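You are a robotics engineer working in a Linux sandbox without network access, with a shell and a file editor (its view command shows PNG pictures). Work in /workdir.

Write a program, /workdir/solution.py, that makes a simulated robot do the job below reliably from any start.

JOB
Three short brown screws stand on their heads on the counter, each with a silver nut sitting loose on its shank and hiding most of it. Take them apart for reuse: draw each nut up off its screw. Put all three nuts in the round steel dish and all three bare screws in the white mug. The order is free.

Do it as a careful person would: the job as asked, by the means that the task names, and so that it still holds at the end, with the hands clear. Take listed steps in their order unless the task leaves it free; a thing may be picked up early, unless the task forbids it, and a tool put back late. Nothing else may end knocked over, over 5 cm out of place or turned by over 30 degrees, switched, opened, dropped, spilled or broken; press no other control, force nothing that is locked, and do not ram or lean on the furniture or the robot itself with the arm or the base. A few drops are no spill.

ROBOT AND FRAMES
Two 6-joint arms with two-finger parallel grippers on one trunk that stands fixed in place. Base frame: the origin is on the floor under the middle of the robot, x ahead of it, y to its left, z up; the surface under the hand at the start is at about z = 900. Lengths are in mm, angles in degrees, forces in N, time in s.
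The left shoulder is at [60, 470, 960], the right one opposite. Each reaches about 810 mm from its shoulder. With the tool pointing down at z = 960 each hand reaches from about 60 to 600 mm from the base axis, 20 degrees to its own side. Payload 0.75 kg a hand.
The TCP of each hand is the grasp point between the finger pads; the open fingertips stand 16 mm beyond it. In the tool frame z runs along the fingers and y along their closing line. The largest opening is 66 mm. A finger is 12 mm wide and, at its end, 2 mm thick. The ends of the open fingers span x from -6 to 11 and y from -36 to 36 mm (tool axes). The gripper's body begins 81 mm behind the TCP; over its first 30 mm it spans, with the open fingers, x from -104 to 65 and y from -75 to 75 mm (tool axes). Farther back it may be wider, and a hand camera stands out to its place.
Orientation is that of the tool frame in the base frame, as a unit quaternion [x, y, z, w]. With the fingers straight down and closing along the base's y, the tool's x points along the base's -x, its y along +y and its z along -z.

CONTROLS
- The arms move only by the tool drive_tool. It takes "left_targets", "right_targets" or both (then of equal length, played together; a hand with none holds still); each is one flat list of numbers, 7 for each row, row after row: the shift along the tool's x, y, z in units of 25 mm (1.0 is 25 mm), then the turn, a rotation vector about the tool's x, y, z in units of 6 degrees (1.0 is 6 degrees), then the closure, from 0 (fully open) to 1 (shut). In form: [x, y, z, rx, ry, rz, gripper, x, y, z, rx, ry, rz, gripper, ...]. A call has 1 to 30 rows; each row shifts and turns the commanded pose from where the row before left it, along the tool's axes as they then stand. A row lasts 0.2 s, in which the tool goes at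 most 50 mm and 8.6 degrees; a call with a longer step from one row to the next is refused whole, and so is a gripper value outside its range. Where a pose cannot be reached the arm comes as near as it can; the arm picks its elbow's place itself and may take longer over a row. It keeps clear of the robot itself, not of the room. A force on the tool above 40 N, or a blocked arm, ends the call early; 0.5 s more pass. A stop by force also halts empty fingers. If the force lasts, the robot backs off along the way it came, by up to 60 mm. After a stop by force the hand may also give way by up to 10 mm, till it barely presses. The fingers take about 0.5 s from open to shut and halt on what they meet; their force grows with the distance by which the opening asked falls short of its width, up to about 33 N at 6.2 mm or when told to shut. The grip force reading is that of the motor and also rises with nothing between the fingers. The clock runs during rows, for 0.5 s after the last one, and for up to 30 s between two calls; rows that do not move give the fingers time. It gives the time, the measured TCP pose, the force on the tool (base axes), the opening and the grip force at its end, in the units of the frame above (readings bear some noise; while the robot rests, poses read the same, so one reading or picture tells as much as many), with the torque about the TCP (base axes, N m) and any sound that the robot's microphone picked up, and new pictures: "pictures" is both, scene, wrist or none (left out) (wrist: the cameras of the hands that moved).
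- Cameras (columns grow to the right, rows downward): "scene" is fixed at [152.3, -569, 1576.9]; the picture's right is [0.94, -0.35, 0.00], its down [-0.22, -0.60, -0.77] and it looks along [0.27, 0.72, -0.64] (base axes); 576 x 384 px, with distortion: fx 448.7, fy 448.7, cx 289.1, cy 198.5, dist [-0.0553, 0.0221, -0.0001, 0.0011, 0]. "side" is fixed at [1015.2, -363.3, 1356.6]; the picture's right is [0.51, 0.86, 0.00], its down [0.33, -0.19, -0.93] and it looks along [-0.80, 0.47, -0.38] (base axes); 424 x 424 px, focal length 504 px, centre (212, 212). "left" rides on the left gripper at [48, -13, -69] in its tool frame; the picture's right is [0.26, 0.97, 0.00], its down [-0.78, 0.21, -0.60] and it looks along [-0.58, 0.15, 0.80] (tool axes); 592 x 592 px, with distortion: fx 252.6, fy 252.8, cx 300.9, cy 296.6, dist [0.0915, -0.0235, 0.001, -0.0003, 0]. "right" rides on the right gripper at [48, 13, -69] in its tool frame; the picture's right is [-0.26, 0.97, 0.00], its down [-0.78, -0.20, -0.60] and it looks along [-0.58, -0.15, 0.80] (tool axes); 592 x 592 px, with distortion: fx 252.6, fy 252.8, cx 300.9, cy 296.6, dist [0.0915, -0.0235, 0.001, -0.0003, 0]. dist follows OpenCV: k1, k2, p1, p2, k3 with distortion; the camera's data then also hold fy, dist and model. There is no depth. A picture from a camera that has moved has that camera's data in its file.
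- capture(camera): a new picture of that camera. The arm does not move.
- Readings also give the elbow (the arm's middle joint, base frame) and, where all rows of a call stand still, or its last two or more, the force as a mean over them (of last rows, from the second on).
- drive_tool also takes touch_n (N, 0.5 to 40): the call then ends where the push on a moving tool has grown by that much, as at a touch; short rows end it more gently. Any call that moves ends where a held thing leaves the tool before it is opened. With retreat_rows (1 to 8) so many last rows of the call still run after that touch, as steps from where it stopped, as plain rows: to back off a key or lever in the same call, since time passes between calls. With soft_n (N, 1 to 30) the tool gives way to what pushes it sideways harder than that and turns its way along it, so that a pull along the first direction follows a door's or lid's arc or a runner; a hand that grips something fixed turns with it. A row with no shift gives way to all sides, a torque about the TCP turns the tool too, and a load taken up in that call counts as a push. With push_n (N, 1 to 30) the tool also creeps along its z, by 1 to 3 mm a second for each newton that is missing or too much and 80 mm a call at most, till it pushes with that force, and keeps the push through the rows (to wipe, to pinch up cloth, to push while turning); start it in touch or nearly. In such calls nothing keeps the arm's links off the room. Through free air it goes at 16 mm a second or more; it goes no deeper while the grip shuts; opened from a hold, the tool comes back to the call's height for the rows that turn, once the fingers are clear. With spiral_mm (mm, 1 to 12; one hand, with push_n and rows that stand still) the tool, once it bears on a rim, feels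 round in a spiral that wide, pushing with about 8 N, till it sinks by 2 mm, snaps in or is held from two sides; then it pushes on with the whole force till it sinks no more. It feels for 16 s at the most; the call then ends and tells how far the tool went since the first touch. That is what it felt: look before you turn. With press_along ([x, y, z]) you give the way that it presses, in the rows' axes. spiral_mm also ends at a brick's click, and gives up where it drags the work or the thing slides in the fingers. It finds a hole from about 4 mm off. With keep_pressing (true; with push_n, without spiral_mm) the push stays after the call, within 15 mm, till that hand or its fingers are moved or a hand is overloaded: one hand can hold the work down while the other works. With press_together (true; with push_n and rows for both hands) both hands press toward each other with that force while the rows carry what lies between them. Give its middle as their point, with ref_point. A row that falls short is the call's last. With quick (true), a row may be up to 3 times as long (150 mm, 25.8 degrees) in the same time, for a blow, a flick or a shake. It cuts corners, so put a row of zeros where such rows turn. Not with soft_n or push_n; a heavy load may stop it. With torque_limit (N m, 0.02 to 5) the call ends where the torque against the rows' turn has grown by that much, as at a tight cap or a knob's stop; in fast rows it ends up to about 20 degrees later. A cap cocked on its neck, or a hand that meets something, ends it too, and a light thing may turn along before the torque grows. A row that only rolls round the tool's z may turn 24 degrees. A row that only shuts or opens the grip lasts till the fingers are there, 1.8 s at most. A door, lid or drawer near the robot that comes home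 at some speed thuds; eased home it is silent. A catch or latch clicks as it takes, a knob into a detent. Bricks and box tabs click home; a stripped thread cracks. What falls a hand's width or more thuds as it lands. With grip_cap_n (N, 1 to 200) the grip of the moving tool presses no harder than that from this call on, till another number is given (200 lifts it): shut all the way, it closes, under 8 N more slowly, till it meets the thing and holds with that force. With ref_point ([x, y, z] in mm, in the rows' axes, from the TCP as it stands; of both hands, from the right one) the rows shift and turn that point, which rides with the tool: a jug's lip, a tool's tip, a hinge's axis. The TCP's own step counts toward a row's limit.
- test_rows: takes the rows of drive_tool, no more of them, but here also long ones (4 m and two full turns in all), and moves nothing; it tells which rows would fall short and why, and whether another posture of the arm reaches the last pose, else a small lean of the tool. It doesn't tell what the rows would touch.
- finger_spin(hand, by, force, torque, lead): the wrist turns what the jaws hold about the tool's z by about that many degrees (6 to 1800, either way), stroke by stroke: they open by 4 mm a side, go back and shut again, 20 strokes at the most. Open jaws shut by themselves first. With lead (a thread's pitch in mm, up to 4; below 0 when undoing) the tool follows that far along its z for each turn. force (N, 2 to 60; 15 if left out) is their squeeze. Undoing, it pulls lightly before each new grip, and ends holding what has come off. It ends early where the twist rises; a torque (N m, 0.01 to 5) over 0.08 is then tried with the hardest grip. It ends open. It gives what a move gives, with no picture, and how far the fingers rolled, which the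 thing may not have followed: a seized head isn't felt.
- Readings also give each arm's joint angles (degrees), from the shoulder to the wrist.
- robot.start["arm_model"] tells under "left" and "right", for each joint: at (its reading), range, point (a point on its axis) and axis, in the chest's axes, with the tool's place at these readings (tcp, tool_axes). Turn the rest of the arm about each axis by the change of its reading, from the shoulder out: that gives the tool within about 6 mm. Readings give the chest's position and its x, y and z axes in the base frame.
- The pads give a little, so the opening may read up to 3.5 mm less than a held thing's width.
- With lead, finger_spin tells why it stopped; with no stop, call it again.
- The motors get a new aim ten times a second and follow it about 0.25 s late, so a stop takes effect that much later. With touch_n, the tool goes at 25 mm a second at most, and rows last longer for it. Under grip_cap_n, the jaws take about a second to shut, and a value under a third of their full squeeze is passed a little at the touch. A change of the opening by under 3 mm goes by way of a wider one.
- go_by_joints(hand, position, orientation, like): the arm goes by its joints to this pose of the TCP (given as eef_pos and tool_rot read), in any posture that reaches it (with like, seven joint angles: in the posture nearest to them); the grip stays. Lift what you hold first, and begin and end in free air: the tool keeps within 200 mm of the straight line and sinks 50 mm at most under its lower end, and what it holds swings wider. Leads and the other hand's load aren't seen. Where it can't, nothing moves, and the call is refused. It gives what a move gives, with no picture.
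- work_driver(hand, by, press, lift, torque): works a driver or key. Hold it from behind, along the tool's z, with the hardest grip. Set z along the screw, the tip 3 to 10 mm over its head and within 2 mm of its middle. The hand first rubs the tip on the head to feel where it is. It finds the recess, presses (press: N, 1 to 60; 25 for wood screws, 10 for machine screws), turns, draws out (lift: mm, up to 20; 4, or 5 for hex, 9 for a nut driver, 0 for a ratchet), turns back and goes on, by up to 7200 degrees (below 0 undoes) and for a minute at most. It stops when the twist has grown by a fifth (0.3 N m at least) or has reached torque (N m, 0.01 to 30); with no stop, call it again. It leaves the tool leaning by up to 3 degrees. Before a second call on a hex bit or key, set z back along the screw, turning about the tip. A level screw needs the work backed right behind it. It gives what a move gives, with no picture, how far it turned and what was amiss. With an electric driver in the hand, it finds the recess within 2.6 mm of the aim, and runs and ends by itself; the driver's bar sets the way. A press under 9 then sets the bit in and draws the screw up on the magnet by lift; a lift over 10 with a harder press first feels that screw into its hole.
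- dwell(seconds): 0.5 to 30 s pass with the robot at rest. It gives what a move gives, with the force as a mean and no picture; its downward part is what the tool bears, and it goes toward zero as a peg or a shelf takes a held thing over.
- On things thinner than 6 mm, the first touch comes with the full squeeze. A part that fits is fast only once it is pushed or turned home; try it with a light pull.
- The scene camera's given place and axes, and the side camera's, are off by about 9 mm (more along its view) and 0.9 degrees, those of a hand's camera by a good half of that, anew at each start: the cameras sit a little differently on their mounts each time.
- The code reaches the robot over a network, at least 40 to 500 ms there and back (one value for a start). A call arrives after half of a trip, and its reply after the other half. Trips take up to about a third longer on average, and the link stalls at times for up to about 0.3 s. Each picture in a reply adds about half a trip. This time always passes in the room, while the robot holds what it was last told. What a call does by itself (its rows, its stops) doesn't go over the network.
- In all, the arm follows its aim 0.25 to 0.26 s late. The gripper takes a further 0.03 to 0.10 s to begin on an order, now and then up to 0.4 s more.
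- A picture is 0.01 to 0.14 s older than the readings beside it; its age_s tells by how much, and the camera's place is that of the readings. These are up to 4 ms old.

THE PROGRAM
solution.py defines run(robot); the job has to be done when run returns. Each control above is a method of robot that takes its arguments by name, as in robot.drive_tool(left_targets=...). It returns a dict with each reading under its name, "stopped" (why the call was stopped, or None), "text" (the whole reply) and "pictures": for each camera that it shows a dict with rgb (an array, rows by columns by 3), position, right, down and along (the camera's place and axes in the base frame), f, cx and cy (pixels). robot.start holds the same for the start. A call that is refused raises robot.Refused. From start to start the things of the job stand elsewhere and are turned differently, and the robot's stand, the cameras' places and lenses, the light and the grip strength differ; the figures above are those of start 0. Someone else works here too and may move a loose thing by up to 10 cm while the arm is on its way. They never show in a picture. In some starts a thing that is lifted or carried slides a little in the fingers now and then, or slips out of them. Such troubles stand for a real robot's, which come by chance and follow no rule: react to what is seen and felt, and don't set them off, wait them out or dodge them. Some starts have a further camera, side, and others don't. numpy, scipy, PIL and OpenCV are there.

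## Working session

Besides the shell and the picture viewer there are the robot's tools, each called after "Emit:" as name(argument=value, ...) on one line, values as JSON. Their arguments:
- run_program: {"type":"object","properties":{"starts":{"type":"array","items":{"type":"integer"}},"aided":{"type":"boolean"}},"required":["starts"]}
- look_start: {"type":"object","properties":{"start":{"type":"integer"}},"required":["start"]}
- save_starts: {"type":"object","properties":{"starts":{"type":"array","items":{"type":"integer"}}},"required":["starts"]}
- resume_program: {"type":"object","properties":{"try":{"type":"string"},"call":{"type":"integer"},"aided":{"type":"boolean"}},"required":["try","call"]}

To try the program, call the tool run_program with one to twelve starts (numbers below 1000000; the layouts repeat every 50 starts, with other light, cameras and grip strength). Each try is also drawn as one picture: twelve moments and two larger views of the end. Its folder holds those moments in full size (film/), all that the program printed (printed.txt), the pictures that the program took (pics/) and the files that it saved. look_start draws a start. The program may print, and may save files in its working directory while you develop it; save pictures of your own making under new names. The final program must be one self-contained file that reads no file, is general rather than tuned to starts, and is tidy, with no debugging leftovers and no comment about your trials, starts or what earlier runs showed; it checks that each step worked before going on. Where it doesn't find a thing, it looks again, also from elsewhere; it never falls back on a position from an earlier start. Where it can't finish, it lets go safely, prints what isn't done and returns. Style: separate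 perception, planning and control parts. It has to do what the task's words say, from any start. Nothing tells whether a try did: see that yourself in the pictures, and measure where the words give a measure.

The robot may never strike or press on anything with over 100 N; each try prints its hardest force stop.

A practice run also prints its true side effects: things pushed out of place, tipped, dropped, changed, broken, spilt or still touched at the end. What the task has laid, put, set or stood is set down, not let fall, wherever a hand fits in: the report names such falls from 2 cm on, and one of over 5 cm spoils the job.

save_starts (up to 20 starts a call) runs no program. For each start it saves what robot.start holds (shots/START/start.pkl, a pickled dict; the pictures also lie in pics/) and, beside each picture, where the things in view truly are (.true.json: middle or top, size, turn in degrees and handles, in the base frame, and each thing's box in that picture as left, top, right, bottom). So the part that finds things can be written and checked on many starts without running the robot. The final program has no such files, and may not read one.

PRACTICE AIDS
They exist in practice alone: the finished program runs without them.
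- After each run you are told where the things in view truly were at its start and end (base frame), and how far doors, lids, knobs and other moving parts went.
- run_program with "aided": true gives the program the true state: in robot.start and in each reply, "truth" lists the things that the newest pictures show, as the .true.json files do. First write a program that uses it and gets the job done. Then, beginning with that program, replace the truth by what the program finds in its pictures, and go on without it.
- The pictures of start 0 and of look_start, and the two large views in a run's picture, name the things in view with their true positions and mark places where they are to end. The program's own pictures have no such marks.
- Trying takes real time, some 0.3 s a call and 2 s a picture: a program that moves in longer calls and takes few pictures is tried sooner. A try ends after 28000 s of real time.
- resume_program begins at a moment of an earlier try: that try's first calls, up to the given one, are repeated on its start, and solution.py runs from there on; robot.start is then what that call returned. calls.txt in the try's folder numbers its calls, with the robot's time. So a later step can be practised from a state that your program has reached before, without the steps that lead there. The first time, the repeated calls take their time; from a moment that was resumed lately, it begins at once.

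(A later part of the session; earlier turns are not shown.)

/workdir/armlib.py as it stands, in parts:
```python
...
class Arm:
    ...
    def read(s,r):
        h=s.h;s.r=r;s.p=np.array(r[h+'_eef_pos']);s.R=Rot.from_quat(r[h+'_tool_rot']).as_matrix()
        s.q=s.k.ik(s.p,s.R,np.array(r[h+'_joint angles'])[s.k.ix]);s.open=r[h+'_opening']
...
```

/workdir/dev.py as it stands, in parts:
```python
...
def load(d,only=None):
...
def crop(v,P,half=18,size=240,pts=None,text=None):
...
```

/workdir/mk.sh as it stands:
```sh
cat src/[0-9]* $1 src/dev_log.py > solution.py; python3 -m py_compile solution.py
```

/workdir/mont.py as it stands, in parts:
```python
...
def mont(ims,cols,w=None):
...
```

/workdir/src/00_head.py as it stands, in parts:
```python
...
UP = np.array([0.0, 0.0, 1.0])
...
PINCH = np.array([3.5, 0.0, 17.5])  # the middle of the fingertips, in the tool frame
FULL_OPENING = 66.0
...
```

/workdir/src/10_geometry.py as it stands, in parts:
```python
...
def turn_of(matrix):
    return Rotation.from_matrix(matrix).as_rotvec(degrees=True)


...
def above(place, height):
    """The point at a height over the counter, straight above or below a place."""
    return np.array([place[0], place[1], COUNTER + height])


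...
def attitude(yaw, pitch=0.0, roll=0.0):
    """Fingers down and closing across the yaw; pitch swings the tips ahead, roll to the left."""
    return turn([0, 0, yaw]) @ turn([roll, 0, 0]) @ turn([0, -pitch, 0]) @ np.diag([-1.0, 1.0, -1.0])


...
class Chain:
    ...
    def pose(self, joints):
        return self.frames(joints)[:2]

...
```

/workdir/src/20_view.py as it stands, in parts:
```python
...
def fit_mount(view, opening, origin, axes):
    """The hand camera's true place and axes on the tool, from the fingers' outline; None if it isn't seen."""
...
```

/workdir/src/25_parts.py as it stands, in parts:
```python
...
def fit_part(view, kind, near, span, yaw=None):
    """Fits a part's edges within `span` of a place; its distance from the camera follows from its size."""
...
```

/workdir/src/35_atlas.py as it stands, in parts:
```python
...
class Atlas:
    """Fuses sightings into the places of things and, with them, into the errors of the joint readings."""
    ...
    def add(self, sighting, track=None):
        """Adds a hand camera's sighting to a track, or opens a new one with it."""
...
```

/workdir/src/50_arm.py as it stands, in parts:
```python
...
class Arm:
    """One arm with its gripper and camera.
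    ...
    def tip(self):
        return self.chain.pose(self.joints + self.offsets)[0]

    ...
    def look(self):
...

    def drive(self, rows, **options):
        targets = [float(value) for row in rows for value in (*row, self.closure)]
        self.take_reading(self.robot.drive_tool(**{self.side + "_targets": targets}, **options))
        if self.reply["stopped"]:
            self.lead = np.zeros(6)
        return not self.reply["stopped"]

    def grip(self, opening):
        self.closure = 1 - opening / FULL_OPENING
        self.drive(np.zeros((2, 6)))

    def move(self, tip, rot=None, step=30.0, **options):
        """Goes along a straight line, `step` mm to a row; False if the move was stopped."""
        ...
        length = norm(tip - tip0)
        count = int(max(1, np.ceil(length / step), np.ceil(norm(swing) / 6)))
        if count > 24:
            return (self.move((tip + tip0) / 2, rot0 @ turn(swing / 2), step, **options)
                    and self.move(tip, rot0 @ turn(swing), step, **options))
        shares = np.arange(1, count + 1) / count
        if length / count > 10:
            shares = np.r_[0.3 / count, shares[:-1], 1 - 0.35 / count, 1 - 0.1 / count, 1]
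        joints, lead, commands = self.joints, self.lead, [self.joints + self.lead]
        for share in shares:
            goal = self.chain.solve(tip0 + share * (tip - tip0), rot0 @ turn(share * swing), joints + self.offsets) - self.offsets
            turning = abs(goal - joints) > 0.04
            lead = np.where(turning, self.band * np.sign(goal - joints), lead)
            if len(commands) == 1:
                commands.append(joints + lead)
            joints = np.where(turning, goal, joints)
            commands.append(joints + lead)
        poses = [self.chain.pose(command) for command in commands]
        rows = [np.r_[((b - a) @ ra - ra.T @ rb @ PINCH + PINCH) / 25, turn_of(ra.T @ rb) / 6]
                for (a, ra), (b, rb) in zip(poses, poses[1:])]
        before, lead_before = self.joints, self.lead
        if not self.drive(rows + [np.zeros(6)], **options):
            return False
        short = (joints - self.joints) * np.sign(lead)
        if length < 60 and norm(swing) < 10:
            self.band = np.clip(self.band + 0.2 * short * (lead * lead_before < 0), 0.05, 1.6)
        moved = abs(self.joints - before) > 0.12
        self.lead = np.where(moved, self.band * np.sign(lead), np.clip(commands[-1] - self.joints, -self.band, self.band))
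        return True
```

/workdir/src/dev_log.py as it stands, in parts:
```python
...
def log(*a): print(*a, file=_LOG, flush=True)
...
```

```bash
cd /workdir && cat mont.py && ls runs runs/005_start9 && grep -v "^   view" runs/005_start9/log.txt | cut -c1-220 | grep -v "^\[{" | sed -n 1,140p
```

```text
import cv2,sys,numpy as np
def mont(ims,cols,w=None):
    w=w or max(i.shape[1] for i in ims)
    ims=[cv2.resize(i,(w,int(i.shape[0]*w/i.shape[1])),interpolation=cv2.INTER_AREA if w<i.shape[1] else cv2.INTER_CUBIC) for i in ims]
    h=max(i.shape[0] for i in ims)
    rows=(len(ims)+cols-1)//cols
    o=np.zeros((rows*h,cols*w,3),np.uint8)
    for k,i in enumerate(ims):
        o[k//cols*h:k//cols*h+i.shape[0],k%cols*w:k%cols*w+w]=i
    return o
if __name__=='__main__':
    out,cols,w=sys.argv[1],int(sys.argv[2]),int(sys.argv[3])
    ims=[]
    for f in sys.argv[4:]:
        i=cv2.imread(f)
        if i is None: continue
        cv2.putText(i,f[-32:],(3,14),0,0.5,(0,255,255),1)
        ims.append(i)
    cv2.imwrite(out,mont(ims,cols,w))
runs:
002_start0
003_start0
003_start1
003_start6
004_start11
004_start2
004_start3
004_start4
004_start5
004_start6
004_start7
004_start8
005_start0
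005_start13
005_start19
005_start9

runs/005_start9:
calls.txt
film
film.png
log.pkl
log.txt
pics
printed.txt
solution.py
   move l t 3.3 [ 330.  330. 1130.] err [ 0.1  1.3 -0.7] F [11.4, -7.8, 8.8] op 66.0  
   move r t 6.7 [ 330. -330. 1130.] err [-0.5 -0.3 -1.6] F [11.4, 8.3, 11.0] op 66.0  
   move l t 10.4 [ 450.  210. 1010.] err [ 0.2  1.3 -0.5] F [-13.4, 10.5, -5.0] op 66.0  
stack [448.33 200.01 905.62] 0.65 8 track [446.44 201.6  900.28] rel [  -2.69  -10.59 -104.62] [-0.    0.36  0.26 -0.04  0.18 -0.01]
   move l t 13.1 [450. 210. 990.] err [ 1.  -0.6 -0.6] F [-17.3, 11.1, -7.1] op 66.0  
   grip l t 14.4 (56,) 56.1 0.0 [451.1 209.2 989. ]  
   move l t 16.8 [468.1 189.1 945.3] err [ 0.8 -1.1 -0.5] F [-16.6, 12.4, -3.7] op 56.1  
stack [445.17 202.5  897.94] 0.62 4 track [440.3  206.4  900.14] rel [-24.3   14.97 -46.01] [ 0.    0.18  0.33 -0.13  1.56 -0.17]
   move l t 19.3 [452.8 228.1 945.1] err [-0.5  0.3 -4.3] F [19.2, -11.4, 2.2] op 56.1  
stack [442.54 209.5  901.26] 0.65 6 track [445.08 216.23 900.08] rel [-10.3  -18.76 -41.41] [-0.07  0.21  0.18 -1.87  1.97 -3.24]
   move l t 21.7 [427.8 226.2 945.1] err [-0.  -1.4  1.2] F [17.9, -10.8, 1.4] op 56.1  
stack [441.85 217.7  904.05] 0.65 2 track [444.43 216.95 900.24] rel [ 16.74  -7.8  -45.8 ] [ 0.04  0.48 -0.16 -2.04  2.39 -3.68]
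   move l t 24.0 [431.9 195.3 945.2] err [-1.9  0.6  1.5] F [-13.8, 11.6, -3.6] op 56.1  
stack [441.39 215.67 903.36] 0.64 1 track [442.25 215.95 900.16] rel [ 13.92  20.71 -46.28] [ 0.15  0.51 -0.16 -1.87  2.64 -3.98]
   move l t 26.3 [442.3 215.9 945.2] err [-0.5  1.  -1.2] F [13.8, -9.8, 0.8] op 56.1  
stack [440.64 215.7  902.36] 0.64 2 track [440.8  214.65 900.21] rel [ -0.07  -1.16 -43.39] [ 0.24  0.59 -0.2  -1.68  2.72 -4.17]
   move l t 28.4 [440.8 214.7 928.2] err [ 0.8  0.7 -0.6] F [3.0, -1.5, 6.8] op 56.1  
stack [440.63 214.72 900.57] 0.65 1 track [440.68 214.83 900.22] rel [ -0.83  -0.66 -27.32] [ 0.24  0.6  -0.21 -1.7   2.76 -4.16]
   grip l t 30.3 (32,) 31.9 0.0 [440.8 215.8 925.9]  
   move l t 31.9 [440.7 214.8 917.7] err [ 1.9 -0.   1.9] F [2.9, -1.4, 6.4] op 31.9  
stack [440.59 214.95 899.87] 0.65 1 track [440.17 215.17 900.23] rel [ -2.01   0.08 -19.48] [ 0.24  0.6  -0.23 -1.7   2.92 -4.13]
   move l t 34.4 [440.2 215.2 908.7] err [ 0.4 -0.2  0.5] F [3.7, -0.2, 5.4] op 31.9  
stack [440.3  215.44 898.87] 0.66 2 track [439.37 215.94 900.23] rel [-0.44  0.35 -9.24] [ 0.24  0.61 -0.29 -1.74  3.25 -4.09]
   grip l t 36.3 (0,) 15.2 33.0 [439.5 215.5 908.5]  
   move l t 39.5 [439.5 215.5 932.5] err [-0.7 -0.3 -0.6] F [0.0, 0.4, -8.4] op 15.2  
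   move l t 42.3 [439.4 270.9 932.2] err [ 1.3  0.2 -0.5] F [17.9, -9.6, 1.8] op 15.2  
   move l t 45.1 [439.4 270.9 904.2] err [-0.7  1.   2.9] F [3.0, -0.3, 6.7] op 15.2  
   grip l t 46.9 (32,) 32.1 0.0 [438.2 272.1 905.8]  
   move l t 49.2 [439.4 270.9 945.2] err [1.3 0.4 3.3] F [0.5, 0.4, -8.8] op 32.1  
   grip l t 50.6 (56,) 56.1 0.2 [441.  271.1 949.4]  
nut [438.8  273.23 901.72] 0.66 1 track [438.71 273.34 900.67] rel [ -2.09   2.15 -48.12] [ 0.24  0.65 -0.23 -1.73  3.24 -4.09]
   move l t 52.9 [460.4 260.8 945.7] err [-1.  -1.5 -1.9] F [-17.3, 7.7, -5.4] op 56.1  
nut [439.74 272.45 900.29] 0.63 0 track [440.28 272.38 900.42] rel [-19.86  13.49 -43.69] [ 0.24  0.72 -0.4  -1.72  3.21 -4.25]
   move l t 55.4 [452.8 294.  945.4] err [ 0.8  0.3 -0.5] F [16.9, -9.4, 2.0] op 56.1  
nut [440.88 272.86 898.08] 0.68 2 track [439.89 272.4  899.91] rel [-13.16 -21.71 -45.34] [ 0.24  0.65 -0.36 -1.59  3.29 -4.27]
   move l t 57.9 [422.6 282.4 944.9] err [-1.2  0.1 -0.1] F [17.1, -7.9, 2.1] op 56.1  
nut [440.73 271.84 895.14] 0.67 1 track [441.57 272.1  899.52] rel [ 18.7  -10.19 -45.84] [ 0.24  0.7  -0.56 -1.72  3.18 -4.08]
   move l t 60.5 [429.1 250.4 944.5] err [ 1.  -0.3  0.2] F [-13.5, 9.8, -3.7] op 56.1  
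nut [439.66 271.48 902.34] 0.65 0 track [440.63 272.31 899.71] rel [ 11.19  21.92 -44.69] [ 0.23  0.69 -0.48 -1.67  3.25 -4.2 ]
   move l t 62.8 [440.6 272.3 944.7] err [-2.5  0.6  0.1] F [16.4, -9.7, 3.0] op 56.1  
nut [439.2  272.61 902.65] 0.66 1 track [440.   272.56 899.97] rel [  2.17  -0.48 -44.54] [ 0.23  0.71 -0.45 -1.67  3.3  -4.21]
   move l t 64.8 [440.  272.6 928. ] err [ 3.6 -0.7  2.4] F [2.9, -2.3, 6.0] op 56.1  
nut [439.52 272.49 900.6 ] 0.68 1 track [439.6  272.49 900.05] rel [ -3.81   0.68 -30.28] [ 0.22  0.72 -0.45 -1.61  3.35 -4.25]
   grip l t 66.7 (32,) 32.1 0.0 [443.6 272.1 929.1]  
   move l t 68.7 [439.6 272.5 912.1] err [-1.3 -0.4  0.6] F [2.8, -0.6, 6.1] op 32.1  
nut [439.21 272.67 899.79] 0.67 0 track [439.02 272.82 900.  ] rel [  1.17   0.51 -12.69] [ 0.2   0.75 -0.52 -1.59  3.57 -4.23]
   move l t 71.3 [439.  272.8 903. ] err [ 0.2  0.1 -0.4] F [2.7, -2.3, 5.9] op 32.1  
nut [438.98 272.78 898.99] 0.67 0 track [438.43 272.81 899.85] rel [-0.24 -0.07 -2.88] [ 0.18  0.76 -0.55 -1.49  3.74 -4.26]
   grip l t 73.3 (0,) 15.2 33.0 [438.4 273.5 900.1]  
   move l t 75.7 [438.4 273.5 910.1] err [-0.8  1.7 -2.1] F [1.3, 0.4, -9.4] op 15.2  
   move l t 77.7 [437.6 275.2 898. ] err [ 0.6 -0.6  2.4] F [3.3, -1.3, 9.6] op 15.2  
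   grip l t 78.8 (32,) 32.1 0.0 [438.  275.  898.8]  
   move l t 81.0 [439.4 270.9 945.2] err [-0.4 -1.8  1.2] F [0.9, 0.5, -8.9] op 32.1  
   grip l t 82.3 (56,) 56.1 0.1 [439.2 268.7 948.4]  
   move l t 84.7 [438.5 215.9 945.5] err [ 0.7  2.1 -0.2] F [-15.3, 10.8, -4.9] op 56.1  
screw [437.75 216.46 900.46] 0.73 0 track [437.78 216.47 900.2 ] rel [ -1.42  -1.58 -44.98] [ 0.18  0.77 -0.55 -1.49  3.74 -4.26]
   move l t 87.0 [459.4 204.  945.2] err [-1.  -0.5 -1.9] F [-16.9, 11.6, -5.3] op 56.1  
screw [438.88 216.   900.3 ] 0.68 0 track [439.1  215.91 900.02] rel [-19.9   12.74 -43.34] [ 0.18  0.85 -0.7  -1.49  3.75 -4.21]
   move l t 89.4 [451.6 237.6 945. ] err [-1.5 -2.8 -0.5] F [18.5, -11.8, 2.2] op 56.1  
screw [439.11 216.55 901.15] 0.68 0 track [438.79 216.26 900.1 ] rel [-10.93 -18.62 -44.38] [ 0.18  0.82 -0.64 -1.49  3.78 -4.28]
   move l t 91.6 [421.5 226.3 945.1] err [2.1 0.9 1.4] F [17.1, -9.9, 1.7] op 56.1  
screw [437.19 216.6  900.46] 0.73 0 track [439.35 216.01 900.  ] rel [ 15.03 -10.86 -46.62] [ 0.18  0.9  -0.79 -1.52  3.78 -4.26]
   move l t 94.1 [426.8 194.4 945. ] err [ 1.   1.  -0.6] F [-14.4, 11.9, -5.1] op 56.1  
screw [438.24 215.04 900.  ] 0.73 0 track [438.65 216.48 899.78] rel [ 11.31  20.54 -44.7 ] [ 0.18  0.82 -0.66 -1.56  3.82 -4.26]
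   move l t 96.3 [438.6 216.5 944.8] err [-2.5 -0.6 -1.5] F [16.1, -12.1, 0.1] op 56.1  
screw [437.99 216.4  900.98] 0.74 0 track [438.47 216.48 899.9 ] rel [  2.35   0.58 -43.28] [ 0.18  0.82 -0.66 -1.56  3.83 -4.26]
   move l t 98.3 [438.5 216.5 927.9] err [ 1.1 -0.   1.6] F [2.6, -2.6, 7.3] op 56.1  
screw [438.07 216.39 901.73] 0.69 0 track [438.51 216.41 900.11] rel [ -1.14  -0.   -29.24] [ 0.18  0.83 -0.65 -1.57  3.8  -4.26]
   move l t 101.0 [399.5 238.9 925.1] err [ 0.3 -0.5  0.6] F [16.0, -10.1, 0.6] op 56.1  
   move l t 103.6 [438.5 216.4 928.1] err [-2.1  0.6 -1.9] F [-13.3, 7.8, -2.4] op 56.1  
   grip l t 105.2 (28,) 28.2 0.1 [436.9 217.1 926.3]  
   move l t 106.7 [438.5 216.4 919.1] err [ 0.7 -1.2 -0.4] F [2.0, -0.6, 5.8] op 28.2  
screw [439.01 216.06 899.12] 0.70 0 track [438.67 216.21 899.98] rel [ -0.55   1.08 -18.78] [ 0.18  0.8  -0.62 -1.54  3.74 -4.28]
   move l t 109.0 [438.7 216.2 910. ] err [0.1 0.8 0.3] F [3.0, -1.7, 6.0] op 28.2  
screw [439.57 216.13 898.58] 0.70 0 track [438.98 216.15 899.82] rel [  0.07  -0.8  -10.59] [ 0.18  0.77 -0.59 -1.56  3.67 -4.26]
   grip l t 110.8 (0,) 4.0 32.5 [438.4 216.9 909.5]  
   move l t 113.6 [438.4 216.9 939.5] err [-0.6  0.4  2.5] F [-0.6, 0.8, -8.8] op 4.0  
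   move l t 116.4 [437.8 217.3 913. ] err [ 0.1 -0.1  0.5] F [3.0, -1.9, 6.4] op 4.0  
   grip l t 117.7 (24,) 24.0 0.2 [438.  217.3 912.9]  
   move l t 120.5 [ 438.   217.3 1002.9] err [-0.  -0.7  1.7] F [-2.7, 0.6, -8.6] op 24.0  
   grip l t 121.9 (66,) 66.0 0.1 [ 438.6  217.1 1005.1]  
   move l t 125.4 [ 330.  330. 1130.] err [-3.2  0.9  1.3] F [10.2, -5.8, 6.7] op 66.0  
   move r t 128.9 [ 360. -200. 1010.] err [ 1.2  0.3 -0.6] F [-10.3, -9.6, -3.3] op 66.0  
stack [ 357.68 -205.2   905.23] 0.69 5 track [ 355.81 -206.78  900.31] rel [  -4.19   -6.23 -104.97] [0.   0.34 0.28 0.05 0.14 0.  ]
   move r t 133.4 [ 360. -200.  990.] err [ 0.6 -0.   0.3] F [-10.4, -8.5, -4.7] op 66.0  
   grip r t 134.7 (56,) 56.1 0.1 [ 361.2 -200.1  990.3]  
   move r t 137.1 [ 377.5 -219.3  945.3] err [-1.1  0.9 -0.2] F [2.3, 2.3, 6.4] op 56.1  
stack [ 356.76 -203.73  899.52] 0.64 2 track [ 362.61 -196.33  900.28] rel [-18.88  15.48 -45.72] [ 0.    0.32  0.15  0.61 -1.81 -0.28]
   move r t 139.6 [ 375.1 -174.7  945.3] err [ 0.2 -1.9 -0.6] F [-12.5, -12.9, -4.6] op 56.1  
stack [ 362.92 -194.03  900.28] 0.71 2 track [ 361.44 -196.45  900.13] rel [-12.66 -19.07 -45.39] [-0.05  0.16  0.23  0.77 -1.53  0.44]
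   move r t 142.1 [ 344.1 -186.5  945.1] err [ 1.5 -0.8 -2.7] F [14.2, 13.2, 1.1] op 56.1  
stack [ 359.01 -194.43  902.68] 0.70 0 track [ 359.   -199.11  899.96] rel [ 15.07  -8.93 -42.01] [-0.11  0.09  0.43  0.62 -0.92  1.15]
   move r t 144.6 [ 346.5 -220.8  945. ] err [-1.4  1.   1.8] F [12.1, 11.2, 1.6] op 56.1  
stack [ 357.31 -199.65  900.81] 0.69 1 track [ 358.85 -198.51  900.06] rel [ 13.5   20.47 -47.  ] [-0.11  0.21  0.21  0.75 -0.83  1.32]
   move r t 146.9 [ 358.9 -198.5  945.1] err [-1.   1.5  0.1] F [-10.6, -11.3, -5.5] op 56.1  
stack [ 358.27 -197.68  901.91] 0.68 0 track [ 358.12 -198.31  900.07] rel [  0.81  -1.37 -44.79] [-0.12  0.23  0.24  0.85 -0.77  1.33]
   move r t 149.1 [ 358.1 -198.3  928.1] err [ 0.2 -1.9 -0. ] F [1.5, 2.0, 7.3] op 56.1  
stack [ 357.9  -197.92  900.8 ] 0.66 0 track [ 357.79 -197.62  900.07] rel [ -0.27   2.11 -27.81] [-0.12  0.24  0.27  1.01 -0.85  1.27]
   grip r t 151.0 (32,) 31.9 0.0 [ 358.6 -201.   926.8]  
   move r t 152.6 [ 357.8 -197.6  917.6] err [0.4 1.1 0.4] F [2.5, 0.7, 6.4] op 31.9  
stack [ 357.95 -197.48  900.07] 0.66 1 track [ 358.21 -197.17  900.05] rel [ -0.34  -0.98 -17.9 ] [-0.12  0.22  0.3   1.03 -1.02  1.26]
   move r t 155.1 [ 358.2 -197.2  908.6] err [-0.4  0.7 -1.9] F [-2.5, -0.9, 3.7] op 31.9  
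stack [ 358.53 -197.48  898.67] 0.68 0 track [ 358.01 -196.85  900.  ] rel [ 0.43 -0.72 -6.87] [-0.12  0.15  0.35  1.14 -1.1   1.17]
   move r t 157.0 [ 358.  -196.8  908.5] err [ 0.8 -1.3 -0.3] F [0.1, -1.1, -9.5] op 31.9  
stack [ 358.28 -197.42  898.6 ] 0.68 1 track [ 357.86 -197.17  899.97] rel [-0.72  1.21 -8.44] [-0.12  0.11  0.36  1.12 -1.03  1.17]
   move r t 158.9 [ 357.9 -197.2  908.5] err [-0.5 -0.4  0.8] F [11.6, 11.0, -0.9] op 31.9  
stack [ 358.08 -197.87  898.58] 0.67 0 track [ 357.77 -197.54  899.96] rel [ 0.5   0.31 -9.47] [-0.11  0.09  0.35  1.07 -0.94  1.17]
   grip r t 160.5 (0,) 4.0 32.9 [ 357.8 -197.5  911.7] stopped in row 1 (right hand): the force on the tool passed its limit at 40 N (the readings are from after the stop); the commanded pose is now the measured one 
   move r t 163.7 [ 357.8 -197.5  935.7] err [-0.6  0.  -6.4] F [-1.1, -0.3, -9.3] op 4.0  
   move r t 166.4 [ 357.8 -252.5  932. ] err [0.6 0.8 1.4] F [14.2, 11.2, 0.4] op 4.0  
   move r t 169.2 [ 357.8 -252.5  904. ] err [ 0.3 -0.4  6.6] F [3.5, 2.9, 19.0] op 4.0  
   grip r t 172.2 (32,) 31.9 0.1 [ 357.9 -252.4  910.6]  
   move r t 174.6 [ 357.8 -252.5  945. ] err [ 0.7 -0.  -3.5] F [-0.1, 0.1, -9.6] op 31.9  
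   grip r t 176.7 (56,) 56.1 0.0 [ 358.1 -252.2  941.6]  
nut [ 356.94 -253.17  905.99] 0.66 -3 track [ 356.31 -254.25  902.6 ] rel [ -1.    -1.44 -36.99] [-0.1   0.25  0.54  1.05 -0.97  1.19]
   move r t 179.1 [ 378.  -266.8  947.6] err [ 0.3 -0.4 -2.6] F [-13.8, -7.9, -5.1] op 56.1  
nut [ 357.   -253.76  904.56] 0.65 -4 track [ 356.34 -254.52  902.95] rel [-21.62  13.   -41.72] [-0.1   0.25  0.6   1.01 -0.95  0.94]
   move r t 181.6 [ 368.8 -232.9  947.9] err [ 0.5 -1.9  0.6] F [-12.4, -9.4, -4.8] op 56.1  
nut [ 356.05 -252.76  905.12] 0.66 -2 track [ 355.61 -254.62  903.08] rel [-13.15 -19.5  -45.27] [-0.09  0.23  0.68  1.   -0.87  0.93]
   move r t 184.1 [ 338.3 -244.6  948.1] err [-0.9 -0.4 -0. ] F [13.1, 10.2, 1.9] op 56.1  
nut [ 353.96 -254.5   904.14] 0.66 -5 track [ 355.57 -254.87  903.06] rel [ 18.02  -9.77 -45.02] [-0.08  0.23  0.68  0.94 -0.88  0.74]
   move r t 186.6 [ 343.1 -276.5  948.1] err [0.9 3.4 1.4] F [12.8, 8.9, -0.7] op 56.1  
nut [ 354.58 -255.18  903.06] 0.68 -3 track [ 356.14 -254.37  903.08] rel [ 11.43  18.17 -46.59] [-0.08  0.29  0.55  0.97 -0.94  0.9 ]
   move r t 188.9 [ 356.1 -254.4  948.1] err [-1.8 -4.7 -2.5] F [-11.9, -9.1, -4.6] op 56.1  
nut [ 355.96 -254.45  903.08] 0.67 -3 track [ 356.13 -254.36  903.09] rel [  1.75   4.69 -42.49] [-0.08  0.29  0.55  0.96 -0.94  0.91]
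   move r t 191.0 [ 356.1 -254.4  931.1] err [-1.2 -0.1 -0.3] F [2.5, 0.8, 7.0] op 56.1  
nut [ 355.88 -254.16  903.73] 0.66 -4 track [ 356.   -254.32  903.18] rel [  1.18   0.11 -27.6 ] [-0.08  0.3   0.54  0.97 -0.92  0.91]
   grip r t 192.9 (32,) 31.9 0.0 [ 354.1 -254.2  929.5]  
   move r t 194.7 [ 356.  -254.3  915.2] err [ 1.3 -2.1  0.2] F [3.1, 2.5, 7.0] op 31.9  
nut [ 356.04 -254.31  903.54] 0.62 -3 track [ 356.21 -254.51  903.25] rel [ -1.27   2.08 -12.16] [-0.08  0.3   0.54  0.91 -0.93  0.95]
   move r t 197.2 [ 356.2 -254.5  906.2] err [-0.1  2.6  1. ] F [1.9, 0.8, 6.9] op 31.9  
nut [ 356.6  -254.96  901.88] 0.64 -4 track [ 356.17 -254.68  903.02] rel [ 0.14 -2.62 -4.26] [-0.09  0.26  0.59  0.91 -0.96  0.94]
   move r t 199.1 [ 356.2 -254.7  906. ] err [ 0.7 -0.  -1.7] F [-2.2, -1.1, 3.6] op 31.9  
nut [ 356.51 -254.8   902.68] 0.65 -4 track [ 356.45 -254.81  902.96] rel [-0.64 -0.01 -1.39] [-0.09  0.23  0.62  0.86 -1.03  0.96]
   move r t 201.0 [ 356.4 -254.8  906. ] err [-2.2 -2.6  2. ] F [11.2, 6.4, -3.3] op 31.9  
nut [ 356.48 -255.24  902.35] 0.63 -4 track [ 356.38 -254.99  902.91] rel [ 2.16  2.5  -5.13] [-0.09  0.24  0.61  0.84 -0.98  0.98]
   grip r t 202.9 (0,) 4.0 33.5 [ 353.7 -257.5  908.9]  
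   move r t 205.2 [ 353.7 -257.5  918.9] err [ 3.6  2.5 -0.1] F [-0.6, 0.2, -9.8] op 4.0  
   move r t 207.2 [ 357.3 -255.   908.8] err [-0.1 -0.2  0. ] F [2.2, 1.2, 8.7] op 4.0  
   grip r t 209.4 (32,) 31.9 0.1 [ 356.9 -254.8  908.7]  
```

View /workdir/start0/pics/000_scene.png

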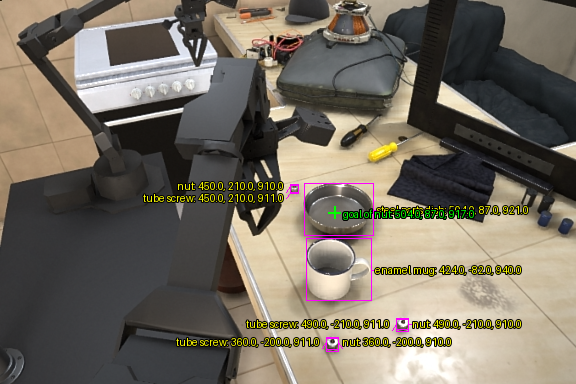

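```bash
cd /workdir && cat > t3.py <<'E'
from dev import *
ims=[]
for d in ['runs/005_start9','runs/005_start13','runs/005_start0','runs/005_start19']:
    start,V,M=pickle.load(open(d+'/log.pkl','rb'))
    idx=[n for n,r in enumerate(V) if r['opening']<17 and n and V[n-1]['opening']>20 and V[n-1].get('kind') in('stack',)]
    print(d,idx)
    _,vs,_=load(d,set(idx)|{i-1 for i in idx})
    for v in vs:
        ims.append(crop(v,v.tip,24,300,text='%s %d op%.1f z%.1f'%(d[-7:],v.n,v.opening,v.tip[2])))
cv2.imwrite('v/a.png',mont(ims,4))
E
python3 t3.py
```

```text
runs/005_start9 [10, 51]
runs/005_start13 [10, 50]
runs/005_start0 [10, 51]
runs/005_start19 [10, 51]
```

View /workdir/v/a.png

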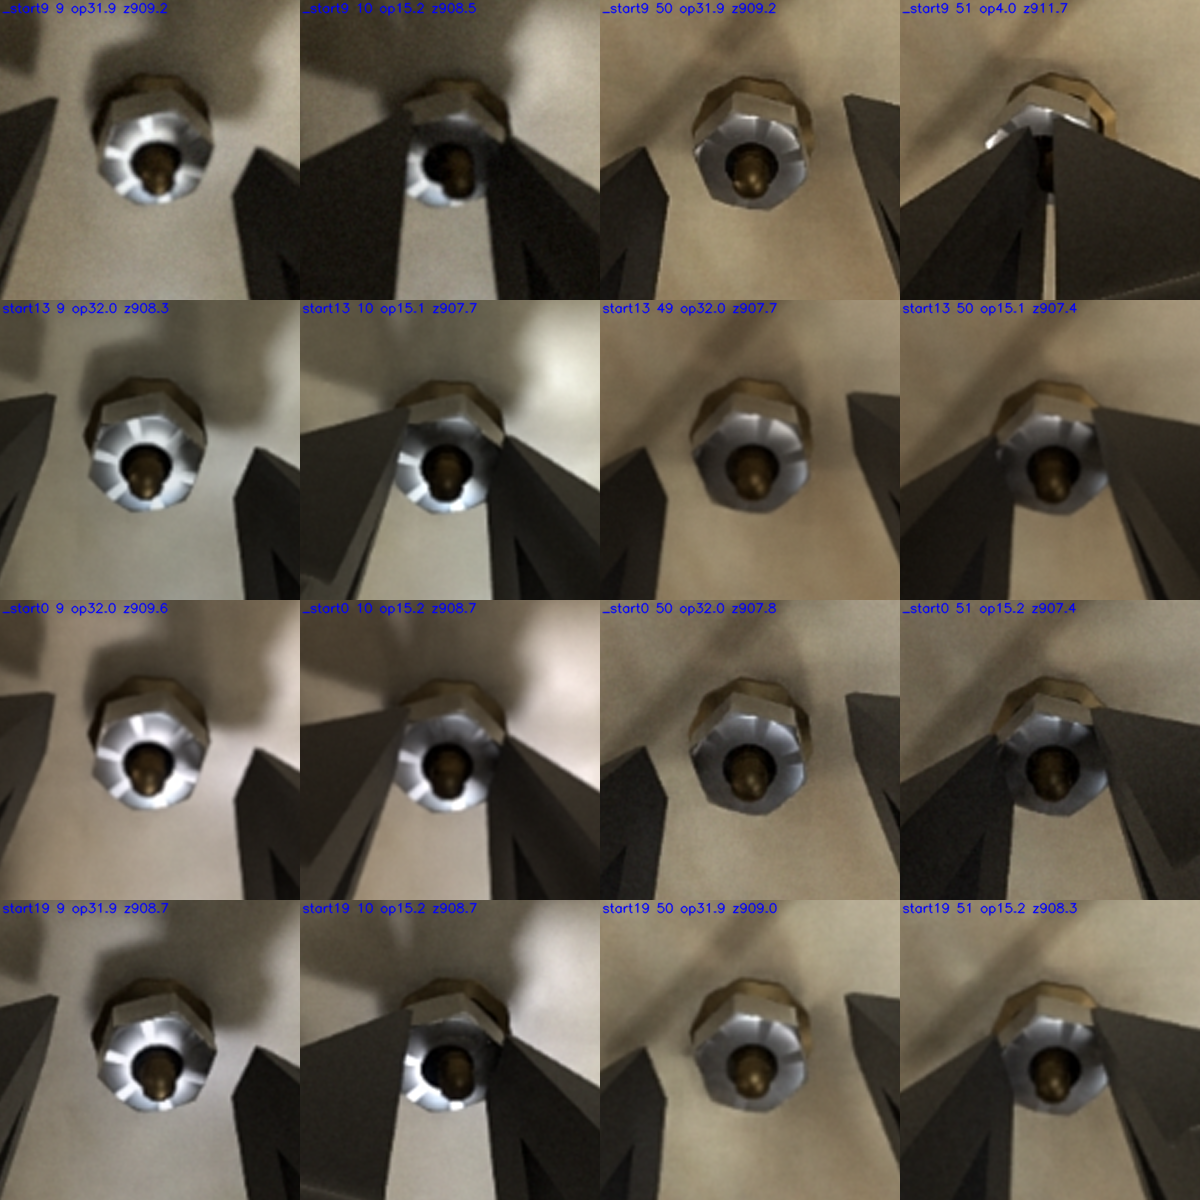

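```bash
cd /workdir && python3 - <<'E'
import json,glob
for f in sorted(glob.glob('shots/*/pics/*scene.true.json')+glob.glob('shots/*/*scene*.true.json'))[:3]:
    for t in json.load(open(f)) if isinstance(json.load(open(f)),list) else json.load(open(f)).get('things',[]):
        print(t)
    print()
E
ls shots/0 shots/0/pics
```

```text
{'name': 'nut', 'centre': [490.0, -210.0, 910.0], 'size': [19.0, 16.0, 8.0], 'yaw': -90.0, 'tilt': 0, 'foot_top_z': [906.0, 914.0], 'box': [396, 318, 408, 329]}
{'name': 'steel parts dish', 'centre': [504.0, 87.0, 921.0], 'size': [150.0, 146.0, 42.0], 'yaw': -76.0, 'tilt': 0, 'foot_top_z': [900.0, 942.0], 'box': [304, 183, 373, 235]}
{'name': 'tube screw', 'centre': [490.0, -210.0, 911.0], 'size': [21.0, 21.0, 22.0], 'yaw': -90.0, 'tilt': 0, 'foot_top_z': [900.0, 922.0], 'box': [396, 319, 408, 331]}
{'name': 'enamel mug', 'centre': [424.0, -82.0, 940.0], 'size': [118.0, 86.0, 80.0], 'yaw': -25.0, 'tilt': 0, 'foot_top_z': [900.0, 980.0], 'handles': [[475.0, -106.0, 951.0]], 'box': [306, 238, 371, 300]}
{'name': 'nut', 'centre': [360.0, -200.0, 910.0], 'size': [19.0, 16.0, 8.0], 'yaw': -90.0, 'tilt': 0, 'foot_top_z': [906.0, 914.0], 'box': [326, 337, 338, 349]}
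{'name': 'tube screw', 'centre': [360.0, -200.0, 911.0], 'size': [21.0, 21.0, 22.0], 'yaw': -90.0, 'tilt': 0, 'foot_top_z': [900.0, 922.0], 'box': [326, 338, 338, 351]}
{'name': 'nut', 'centre': [450.0, 210.0, 910.0], 'size': [19.0, 16.0, 8.0], 'yaw': -90.0, 'tilt': 0, 'foot_top_z': [906.0, 914.0], 'box': [290, 185, 298, 192]}
{'name': 'tube screw', 'centre': [450.0, 210.0, 911.0], 'size': [21.0, 21.0, 22.0], 'yaw': -90.0, 'tilt': 0, 'foot_top_z': [900.0, 922.0], 'box': [290, 184, 298, 193]}

{'name': 'nut', 'centre': [490.0, -160.0, 910.0], 'size': [19.0, 16.0, 8.0], 'yaw': -90.0, 'tilt': 0, 'foot_top_z': [906.0, 914.0], 'box': [252, 271, 260, 280]}
{'name': 'steel parts dish', 'centre': [522.0, 90.0, 921.0], 'size': [150.0, 146.0, 42.0], 'yaw': -63.0, 'tilt': 0, 'foot_top_z': [900.0, 942.0], 'box': [337, 265, 414, 330]}
{'name': 'tube screw', 'centre': [490.0, -160.0, 911.0], 'size': [21.0, 21.0, 22.0], 'yaw': -90.0, 'tilt': 0, 'foot_top_z': [900.0, 922.0], 'box': [251, 272, 261, 282]}
{'name': 'enamel mug', 'centre': [528.0, -77.0, 940.0], 'size': [118.0, 86.0, 80.0], 'yaw': -3.0, 'tilt': 0, 'foot_top_z': [900.0, 980.0], 'handles': [[585.0, -79.0, 951.0]], 'box': [271, 250, 316, 307]}
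{'name': 'nut', 'centre': [360.0, -150.0, 910.0], 'size': [19.0, 16.0, 8.0], 'yaw': -90.0, 'tilt': 0, 'foot_top_z': [906.0, 914.0], 'box': [269, 232, 276, 238]}
{'name': 'tube screw', 'centre': [360.0, -150.0, 911.0], 'size': [21.0, 21.0, 22.0], 'yaw': -90.0, 'tilt': 0, 'foot_top_z': [900.0, 922.0], 'box': [268, 232, 277, 240]}
{'name': 'nut', 'centre': [450.0, 260.0, 910.0], 'size': [19.0, 16.0, 8.0], 'yaw': -90.0, 'tilt': 0, 'foot_top_z': [906.0, 914.0], 'box': [450, 282, 460, 291]}
{'name': 'tube screw', 'centre': [450.0, 260.0, 911.0], 'size': [21.0, 21.0, 22.0], 'yaw': -90.0, 'tilt': 0, 'foot_top_z': [900.0, 922.0], 'box': [449, 283, 460, 293]}
{'name': 'kettle lid', 'centre': [378.0, -705.0, 1037.0], 'size': [98.0, 98.0, 37.0], 'yaw': 180.0, 'tilt': 0, 'foot_top_z': [1019.0, 1056.0], 'handles': [[378.0, -705.0, 1052.0]], 'box': [20, 163, 62, 188]}
{'name': 'stove kettle', 'centre': [395.0, -705.0, 1012.0], 'size': [232.0, 199.0, 224.0], 'yaw': 180.0, 'tilt': 0, 'foot_top_z': [900.0, 1124.0], 'handles': [[378.0, -705.0, 1111.0]], 'box': [1, 135, 97, 243]}
{'name': 'lid', 'centre': [490.0, -555.0, 1110.0], 'size': [32.0, 32.0, 13.0], 'yaw': -90.0, 'tilt': 0, 'foot_top_z': [1103.0, 1116.0], 'box': [51, 174, 69, 188]}
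{'name': 'water bottle', 'centre': [490.0, -555.0, 1006.0], 'size': [64.0, 64.0, 213.0], 'yaw': -90.0, 'tilt': 0, 'foot_top_z': [900.0, 1113.0], 'box': [53, 182, 102, 264]}

{'name': 'nut', 'centre': [490.0, -260.0, 910.0], 'size': [19.0, 16.0, 8.0], 'yaw': -90.0, 'tilt': 0, 'foot_top_z': [906.0, 914.0], 'box': [452, 268, 462, 278]}
{'name': 'steel parts dish', 'centre': [525.0, 52.0, 921.0], 'size': [150.0, 146.0, 42.0], 'yaw': -179.0, 'tilt': 0, 'foot_top_z': [900.0, 942.0], 'box': [289, 170, 359, 224]}
{'name': 'tube screw', 'centre': [490.0, -260.0, 911.0], 'size': [21.0, 21.0, 22.0], 'yaw': -90.0, 'tilt': 0, 'foot_top_z': [900.0, 922.0], 'box': [451, 269, 462, 279]}
{'name': 'enamel mug', 'centre': [361.0, -96.0, 940.0], 'size': [118.0, 86.0, 80.0], 'yaw': -70.0, 'tilt': 0, 'foot_top_z': [900.0, 980.0], 'handles': [[380.0, -150.0, 951.0]], 'box': [321, 241, 385, 303]}
{'name': 'nut', 'centre': [360.0, -250.0, 910.0], 'size': [19.0, 16.0, 8.0], 'yaw': -90.0, 'tilt': 0, 'foot_top_z': [906.0, 914.0], 'box': [423, 315, 434, 327]}
{'name': 'tube screw', 'centre': [360.0, -250.0, 911.0], 'size': [21.0, 21.0, 22.0], 'yaw': -90.0, 'tilt': 0, 'foot_top_z': [900.0, 922.0], 'box': [422, 317, 434, 329]}
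{'name': 'nut', 'centre': [450.0, 160.0, 910.0], 'size': [19.0, 16.0, 8.0], 'yaw': -90.0, 'tilt': 0, 'foot_top_z': [906.0, 914.0], 'box': [259, 202, 268, 210]}
{'name': 'tube screw', 'centre': [450.0, 160.0, 911.0], 'size': [21.0, 21.0, 22.0], 'yaw': -90.0, 'tilt': 0, 'foot_top_z': [900.0, 922.0], 'box': [258, 202, 269, 211]}

shots/0:
pics
start.pkl

shots/0/pics:
000_left.json
000_left.png
000_left.true.json
000_right.json
000_right.png
000_right.true.json
000_scene.json
000_scene.png
000_scene.true.json
000_side.json
000_side.png
000_side.true.json
```

```bash
cd /workdir && python3 - <<'E'
import re
s=open('src/50_arm.py').read()
s=s.replace('''    def drive(self, rows, **options):
        targets = [float(value) for row in rows for value in (*row, self.closure)]
''','''    def drive(self, commands, **options):
        """Plays a list of joint commands, one to a row."""
        poses = [self.chain.pose(command) for command in [self.joints + self.lead] + commands + commands[-1:]]
        rows = [np.r_[((b - a) @ ra - ra.T @ rb @ PINCH + PINCH) / 25, turn_of(ra.T @ rb) / 6, self.closure]
                for (a, ra), (b, rb) in zip(poses, poses[1:])]
        targets = np.ravel(rows).tolist()
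''')
s=s.replace('''        self.closure = 1 - opening / FULL_OPENING
        self.drive(np.zeros((2, 6)))
''','''        """Works the fingers, with the leads taken off so that the joints don't creep meanwhile."""
        self.closure = 1 - opening / FULL_OPENING
        self.drive([self.joints])
        self.lead = np.zeros(6)
''')
s=s.replace('''        joints, lead, commands = self.joints, self.lead, [self.joints + self.lead]''','''        joints, lead, commands = self.joints, self.lead, []''')
s=s.replace('''            if len(commands) == 1:''','''            if not commands:''')
s=s.replace('''        poses = [self.chain.pose(command) for command in commands]
        rows = [np.r_[((b - a) @ ra - ra.T @ rb @ PINCH + PINCH) / 25, turn_of(ra.T @ rb) / 6]
                for (a, ra), (b, rb) in zip(poses, poses[1:])]
        before''','''        before''')
s=s.replace("self.drive(rows + [np.zeros(6)], **options)","self.drive(commands, **options)")
open('src/50_arm.py','w').write(s)
E
cat > exp3.py <<'E'
def run(robot):
    A={s:Arm(robot,s) for s in ('left','right')};at=Atlas(list(A.values()))
    N=[t['centre'] for t in robot.start['truth'] if t['name']=='nut']
    for s,g in (('left',1),('right',-1)):
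        A[s].move(np.array([330,g*330,1130.]),attitude(0,8))
    for s,g in (('left',1),('right',-1)):
        a=A[s];v=a.look();a.mount=fit_mount(v,a.opening,*a.stated_mount)
        cs=[c for c in N if c[1]*g>0]
        if not cs:continue
        c=above(min(cs),0);R=attitude(-30)
        def see(kind,tr,near=None,span=4,add=True,tag=None):
            f=fit_part(a.look(),kind,tr.place if tr else near,span);_VIEWS[-1].update(kind=kind,near=f.place,tag=tag,F=a.reply[s+'_contact_force'])
            if add:tr=at.add(f,tr)
            log(kind,tag,f.place,'%.2f %.0f'%(f.score,f.yaw),'track',tr.place,'rel',tr.place-a.tip,'fitrel',f.place-a.tip);return tr
        a.move(above(c,110),attitude(-g*30,10));tr=see('stack',None,c,20)
        a.move(tr.place+70*UP,R);see('stack',tr);a.grip(40)
        for h in (45,25):a.move(tr.place+h*UP,R,step=10);see('stack',tr)
        for h in (17,12,8,5,2,0,-2,-4,-6,-8,-4,-1,2,5,8,12,17,25,35,45,60,45,35,25,17):
            a.move(tr.place+h*UP,R,step=3 if h<20 else 6);see('stack',tr,add=False,tag='z%d'%h)
        for h in (0,2,4,6,8):
            a.move(tr.place+(h+10)*UP,R,step=5);see('stack',tr)
            a.move(tr.place+h*UP,R,step=3);see('stack',tr,add=False,tag='pre%d'%h);a.grip(0);a.look();a.grip(34)
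        a.move(a.tip+90*UP);a.grip(66)
        a.move(np.array([330,g*330,1130.]),attitude(0,8))
E
sh mk.sh exp3.py; sed -n 48,100p src/50_arm.py
```

```text
    def place_view(self, view):
        tip, rot = self.chain.pose(view.joints + self.offsets)
        view.origin, view.axes = tip + rot @ self.mount[0], rot @ self.mount[1]
        view.offsets = self.offsets.copy()

    def drive(self, commands, **options):
        """Plays a list of joint commands, one to a row."""
        poses = [self.chain.pose(command) for command in [self.joints + self.lead] + commands + commands[-1:]]
        rows = [np.r_[((b - a) @ ra - ra.T @ rb @ PINCH + PINCH) / 25, turn_of(ra.T @ rb) / 6, self.closure]
                for (a, ra), (b, rb) in zip(poses, poses[1:])]
        targets = np.ravel(rows).tolist()
        self.take_reading(self.robot.drive_tool(**{self.side + "_targets": targets}, **options))
        if self.reply["stopped"]:
            self.lead = np.zeros(6)
        return not self.reply["stopped"]

    def grip(self, opening):
        """Works the fingers, with the leads taken off so that the joints don't creep meanwhile."""
        self.closure = 1 - opening / FULL_OPENING
        self.drive([self.joints])
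        self.lead = np.zeros(6)

    def move(self, tip, rot=None, step=30.0, **options):
        """Goes along a straight line, `step` mm to a row; False if the move was stopped."""
        tip0, rot0 = self.tip, self.rot
        swing = np.zeros(3) if rot is None else turn_of(rot0.T @ rot)
        length = norm(tip - tip0)
        count = int(max(1, np.ceil(length / step), np.ceil(norm(swing) / 6)))
        if count > 24:
            return (self.move((tip + tip0) / 2, rot0 @ turn(swing / 2), step, **options)
                    and self.move(tip, rot0 @ turn(swing), step, **options))
        shares = np.arange(1, count + 1) / count
        if length / count > 10:
            shares = np.r_[0.3 / count, shares[:-1], 1 - 0.35 / count, 1 - 0.1 / count, 1]
        joints, lead, commands = self.joints, self.lead, []
        for share in shares:
            goal = self.chain.solve(tip0 + share * (tip - tip0), rot0 @ turn(share * swing), joints + self.offsets) - self.offsets
            turning = abs(goal - joints) > 0.04
            lead = np.where(turning, self.band * np.sign(goal - joints), lead)
            if not commands:
                commands.append(joints + lead)
            joints = np.where(turning, goal, joints)
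            commands.append(joints + lead)
        before, lead_before = self.joints, self.lead
        if not self.drive(commands, **options):
            return False
        short = (joints - self.joints) * np.sign(lead)
        if length < 60 and norm(swing) < 10:
            self.band = np.clip(self.band + 0.2 * short * (lead * lead_before < 0), 0.05, 1.6)
        moved = abs(self.joints - before) > 0.12
        self.lead = np.where(moved, self.band * np.sign(lead), np.clip(commands[-1] - self.joints, -self.band, self.band))
        return True
```

Emit:
run_program(starts=[0,9,13,2], aided=true)

```text
start 0: the program ran to its end; ended at 209 s after 198 calls; force stops 0; side effects: none; picture: runs/006_start0/film.png
truly, at the start (base frame, mm): nut middle [490.0, -210.0, 910.0], turned -90.0 degrees; steel parts dish middle [504.0, 87.0, 921.0], turned -76.0 degrees; tube screw middle [490.0, -210.0, 911.0], turned -90.0 degrees; enamel mug middle [424.0, -82.0, 940.0], turned -25.0 degrees; nut middle [360.0, -200.0, 910.0], turned -90.0 degrees; tube screw middle [360.0, -200.0, 911.0], turned -90.0 degrees; nut middle [450.0, 210.0, 910.0], turned -90.0 degrees; tube screw middle [450.0, 210.0, 911.0], turned -90.0 degrees
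truly, at the end (base frame, mm): nut middle [490.0, -210.0, 910.0], turned -90.0 degrees; steel parts dish middle [504.0, 87.0, 921.0], turned -76.0 degrees; tube screw middle [490.0, -210.0, 911.0], turned -90.0 degrees; enamel mug middle [424.0, -82.0, 940.0], turned -25.0 degrees; nut middle [360.0, -197.0, 910.0], turned -93.0 degrees; tube screw middle [361.0, -198.0, 911.0], turned -90.0 degrees; nut middle [451.0, 210.0, 910.0], turned -91.0 degrees; tube screw middle [449.0, 209.0, 911.0], turned -91.0 degrees; lid middle [490.0, -605.0, 1110.0], turned -90.0 degrees; water bottle middle [490.0, -605.0, 1006.0], turned -90.0 degrees; flat screwdriver middle [727.0, 387.0, 912.0], turned 32.0 degrees

start 9: the program ran to its end; ended at 231 s after 198 calls; force stops 0; side effects: none; picture: runs/006_start9/film.png
truly, at the start (base frame, mm): nut middle [490.0, -210.0, 910.0], turned -90.0 degrees; steel parts dish middle [379.0, 94.0, 921.0], turned 10.0 degrees; tube screw middle [490.0, -210.0, 911.0], turned -90.0 degrees; enamel mug middle [454.0, -82.0, 940.0], turned -155.0 degrees; nut middle [360.0, -200.0, 910.0], turned -90.0 degrees; tube screw middle [360.0, -200.0, 911.0], turned -90.0 degrees; nut middle [450.0, 210.0, 910.0], turned -90.0 degrees; tube screw middle [450.0, 210.0, 911.0], turned -90.0 degrees
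truly, at the end (base frame, mm): nut middle [490.0, -210.0, 910.0], turned -90.0 degrees; steel parts dish middle [379.0, 94.0, 921.0], turned 10.0 degrees; tube screw middle [490.0, -210.0, 911.0], turned -90.0 degrees; enamel mug middle [454.0, -82.0, 940.0], turned -155.0 degrees; nut middle [361.0, -199.0, 910.0], turned -91.0 degrees; tube screw middle [361.0, -199.0, 911.0], turned -90.0 degrees; nut middle [443.0, 210.0, 910.0], turned -103.0 degrees; tube screw middle [444.0, 209.0, 911.0], turned -102.0 degrees; lid middle [490.0, -605.0, 1110.0], turned -90.0 degrees; water bottle middle [490.0, -605.0, 1006.0], turned -90.0 degrees; flat screwdriver middle [727.0, 387.0, 912.0], turned 32.0 degrees; kettle lid middle [378.0, -755.0, 1037.0], turned 180.0 degrees

start 13: the program ran to its end; ended at 189 s after 198 calls; force stops 0; side effects: none; picture: runs/006_start13/film.png
truly, at the start (base frame, mm): nut middle [490.0, -210.0, 910.0], turned -90.0 degrees; steel parts dish middle [517.0, 74.0, 921.0], turned 21.0 degrees; tube screw middle [490.0, -210.0, 911.0], turned -90.0 degrees; enamel mug middle [448.0, -84.0, 940.0], turned -177.0 degrees; nut middle [360.0, -200.0, 910.0], turned -90.0 degrees; tube screw middle [360.0, -200.0, 911.0], turned -90.0 degrees; nut middle [450.0, 210.0, 910.0], turned -90.0 degrees; tube screw middle [450.0, 210.0, 911.0], turned -90.0 degrees
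truly, at the end (base frame, mm): nut middle [490.0, -210.0, 910.0], turned -90.0 degrees; steel parts dish middle [517.0, 74.0, 921.0], turned 21.0 degrees; tube screw middle [490.0, -210.0, 911.0], turned -90.0 degrees; enamel mug middle [448.0, -84.0, 940.0], turned -177.0 degrees; nut middle [358.0, -197.0, 910.0], turned -92.0 degrees; tube screw middle [358.0, -198.0, 911.0], turned -77.0 degrees; nut middle [450.0, 208.0, 910.0], turned -90.0 degrees; tube screw middle [449.0, 209.0, 911.0], turned -89.0 degrees; lid middle [490.0, -605.0, 1110.0], turned -90.0 degrees; water bottle middle [490.0, -605.0, 1006.0], turned -90.0 degrees; kettle lid middle [378.0, -755.0, 1037.0], turned 180.0 degrees; stove kettle middle [395.0, -755.0, 1012.0], turned 180.0 degrees

start 2: the program ran to its end; ended at 202 s after 198 calls; force stops 0; side effects: none; picture: runs/006_start2/film.png
truly, at the start (base frame, mm): nut middle [440.0, -210.0, 910.0], turned -90.0 degrees; steel parts dish middle [353.0, 73.0, 921.0], turned -70.0 degrees; tube screw middle [440.0, -210.0, 911.0], turned -90.0 degrees; enamel mug middle [393.0, -115.0, 940.0], turned 12.0 degrees; nut middle [310.0, -200.0, 910.0], turned -90.0 degrees; tube screw middle [310.0, -200.0, 911.0], turned -90.0 degrees; nut middle [400.0, 210.0, 910.0], turned -90.0 degrees; tube screw middle [400.0, 210.0, 911.0], turned -90.0 degrees
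truly, at the end (base frame, mm): nut middle [440.0, -210.0, 910.0], turned -90.0 degrees; steel parts dish middle [305.0, 132.0, 921.0], turned -68.0 degrees; tube screw middle [440.0, -210.0, 911.0], turned -90.0 degrees; enamel mug middle [393.0, -115.0, 940.0], turned 12.0 degrees; nut middle [309.0, -199.0, 910.0], turned -88.0 degrees; tube screw middle [310.0, -200.0, 911.0], turned -98.0 degrees; nut middle [398.0, 209.0, 910.0], turned -89.0 degrees; tube screw middle [398.0, 210.0, 911.0], turned -103.0 degrees; water bottle middle [440.0, -605.0, 1006.0], turned -90.0 degrees; flat screwdriver middle [677.0, 387.0, 912.0], turned 32.0 degrees; cross-head screwdriver middle [726.0, 280.0, 913.0], turned 16.0 degrees
```

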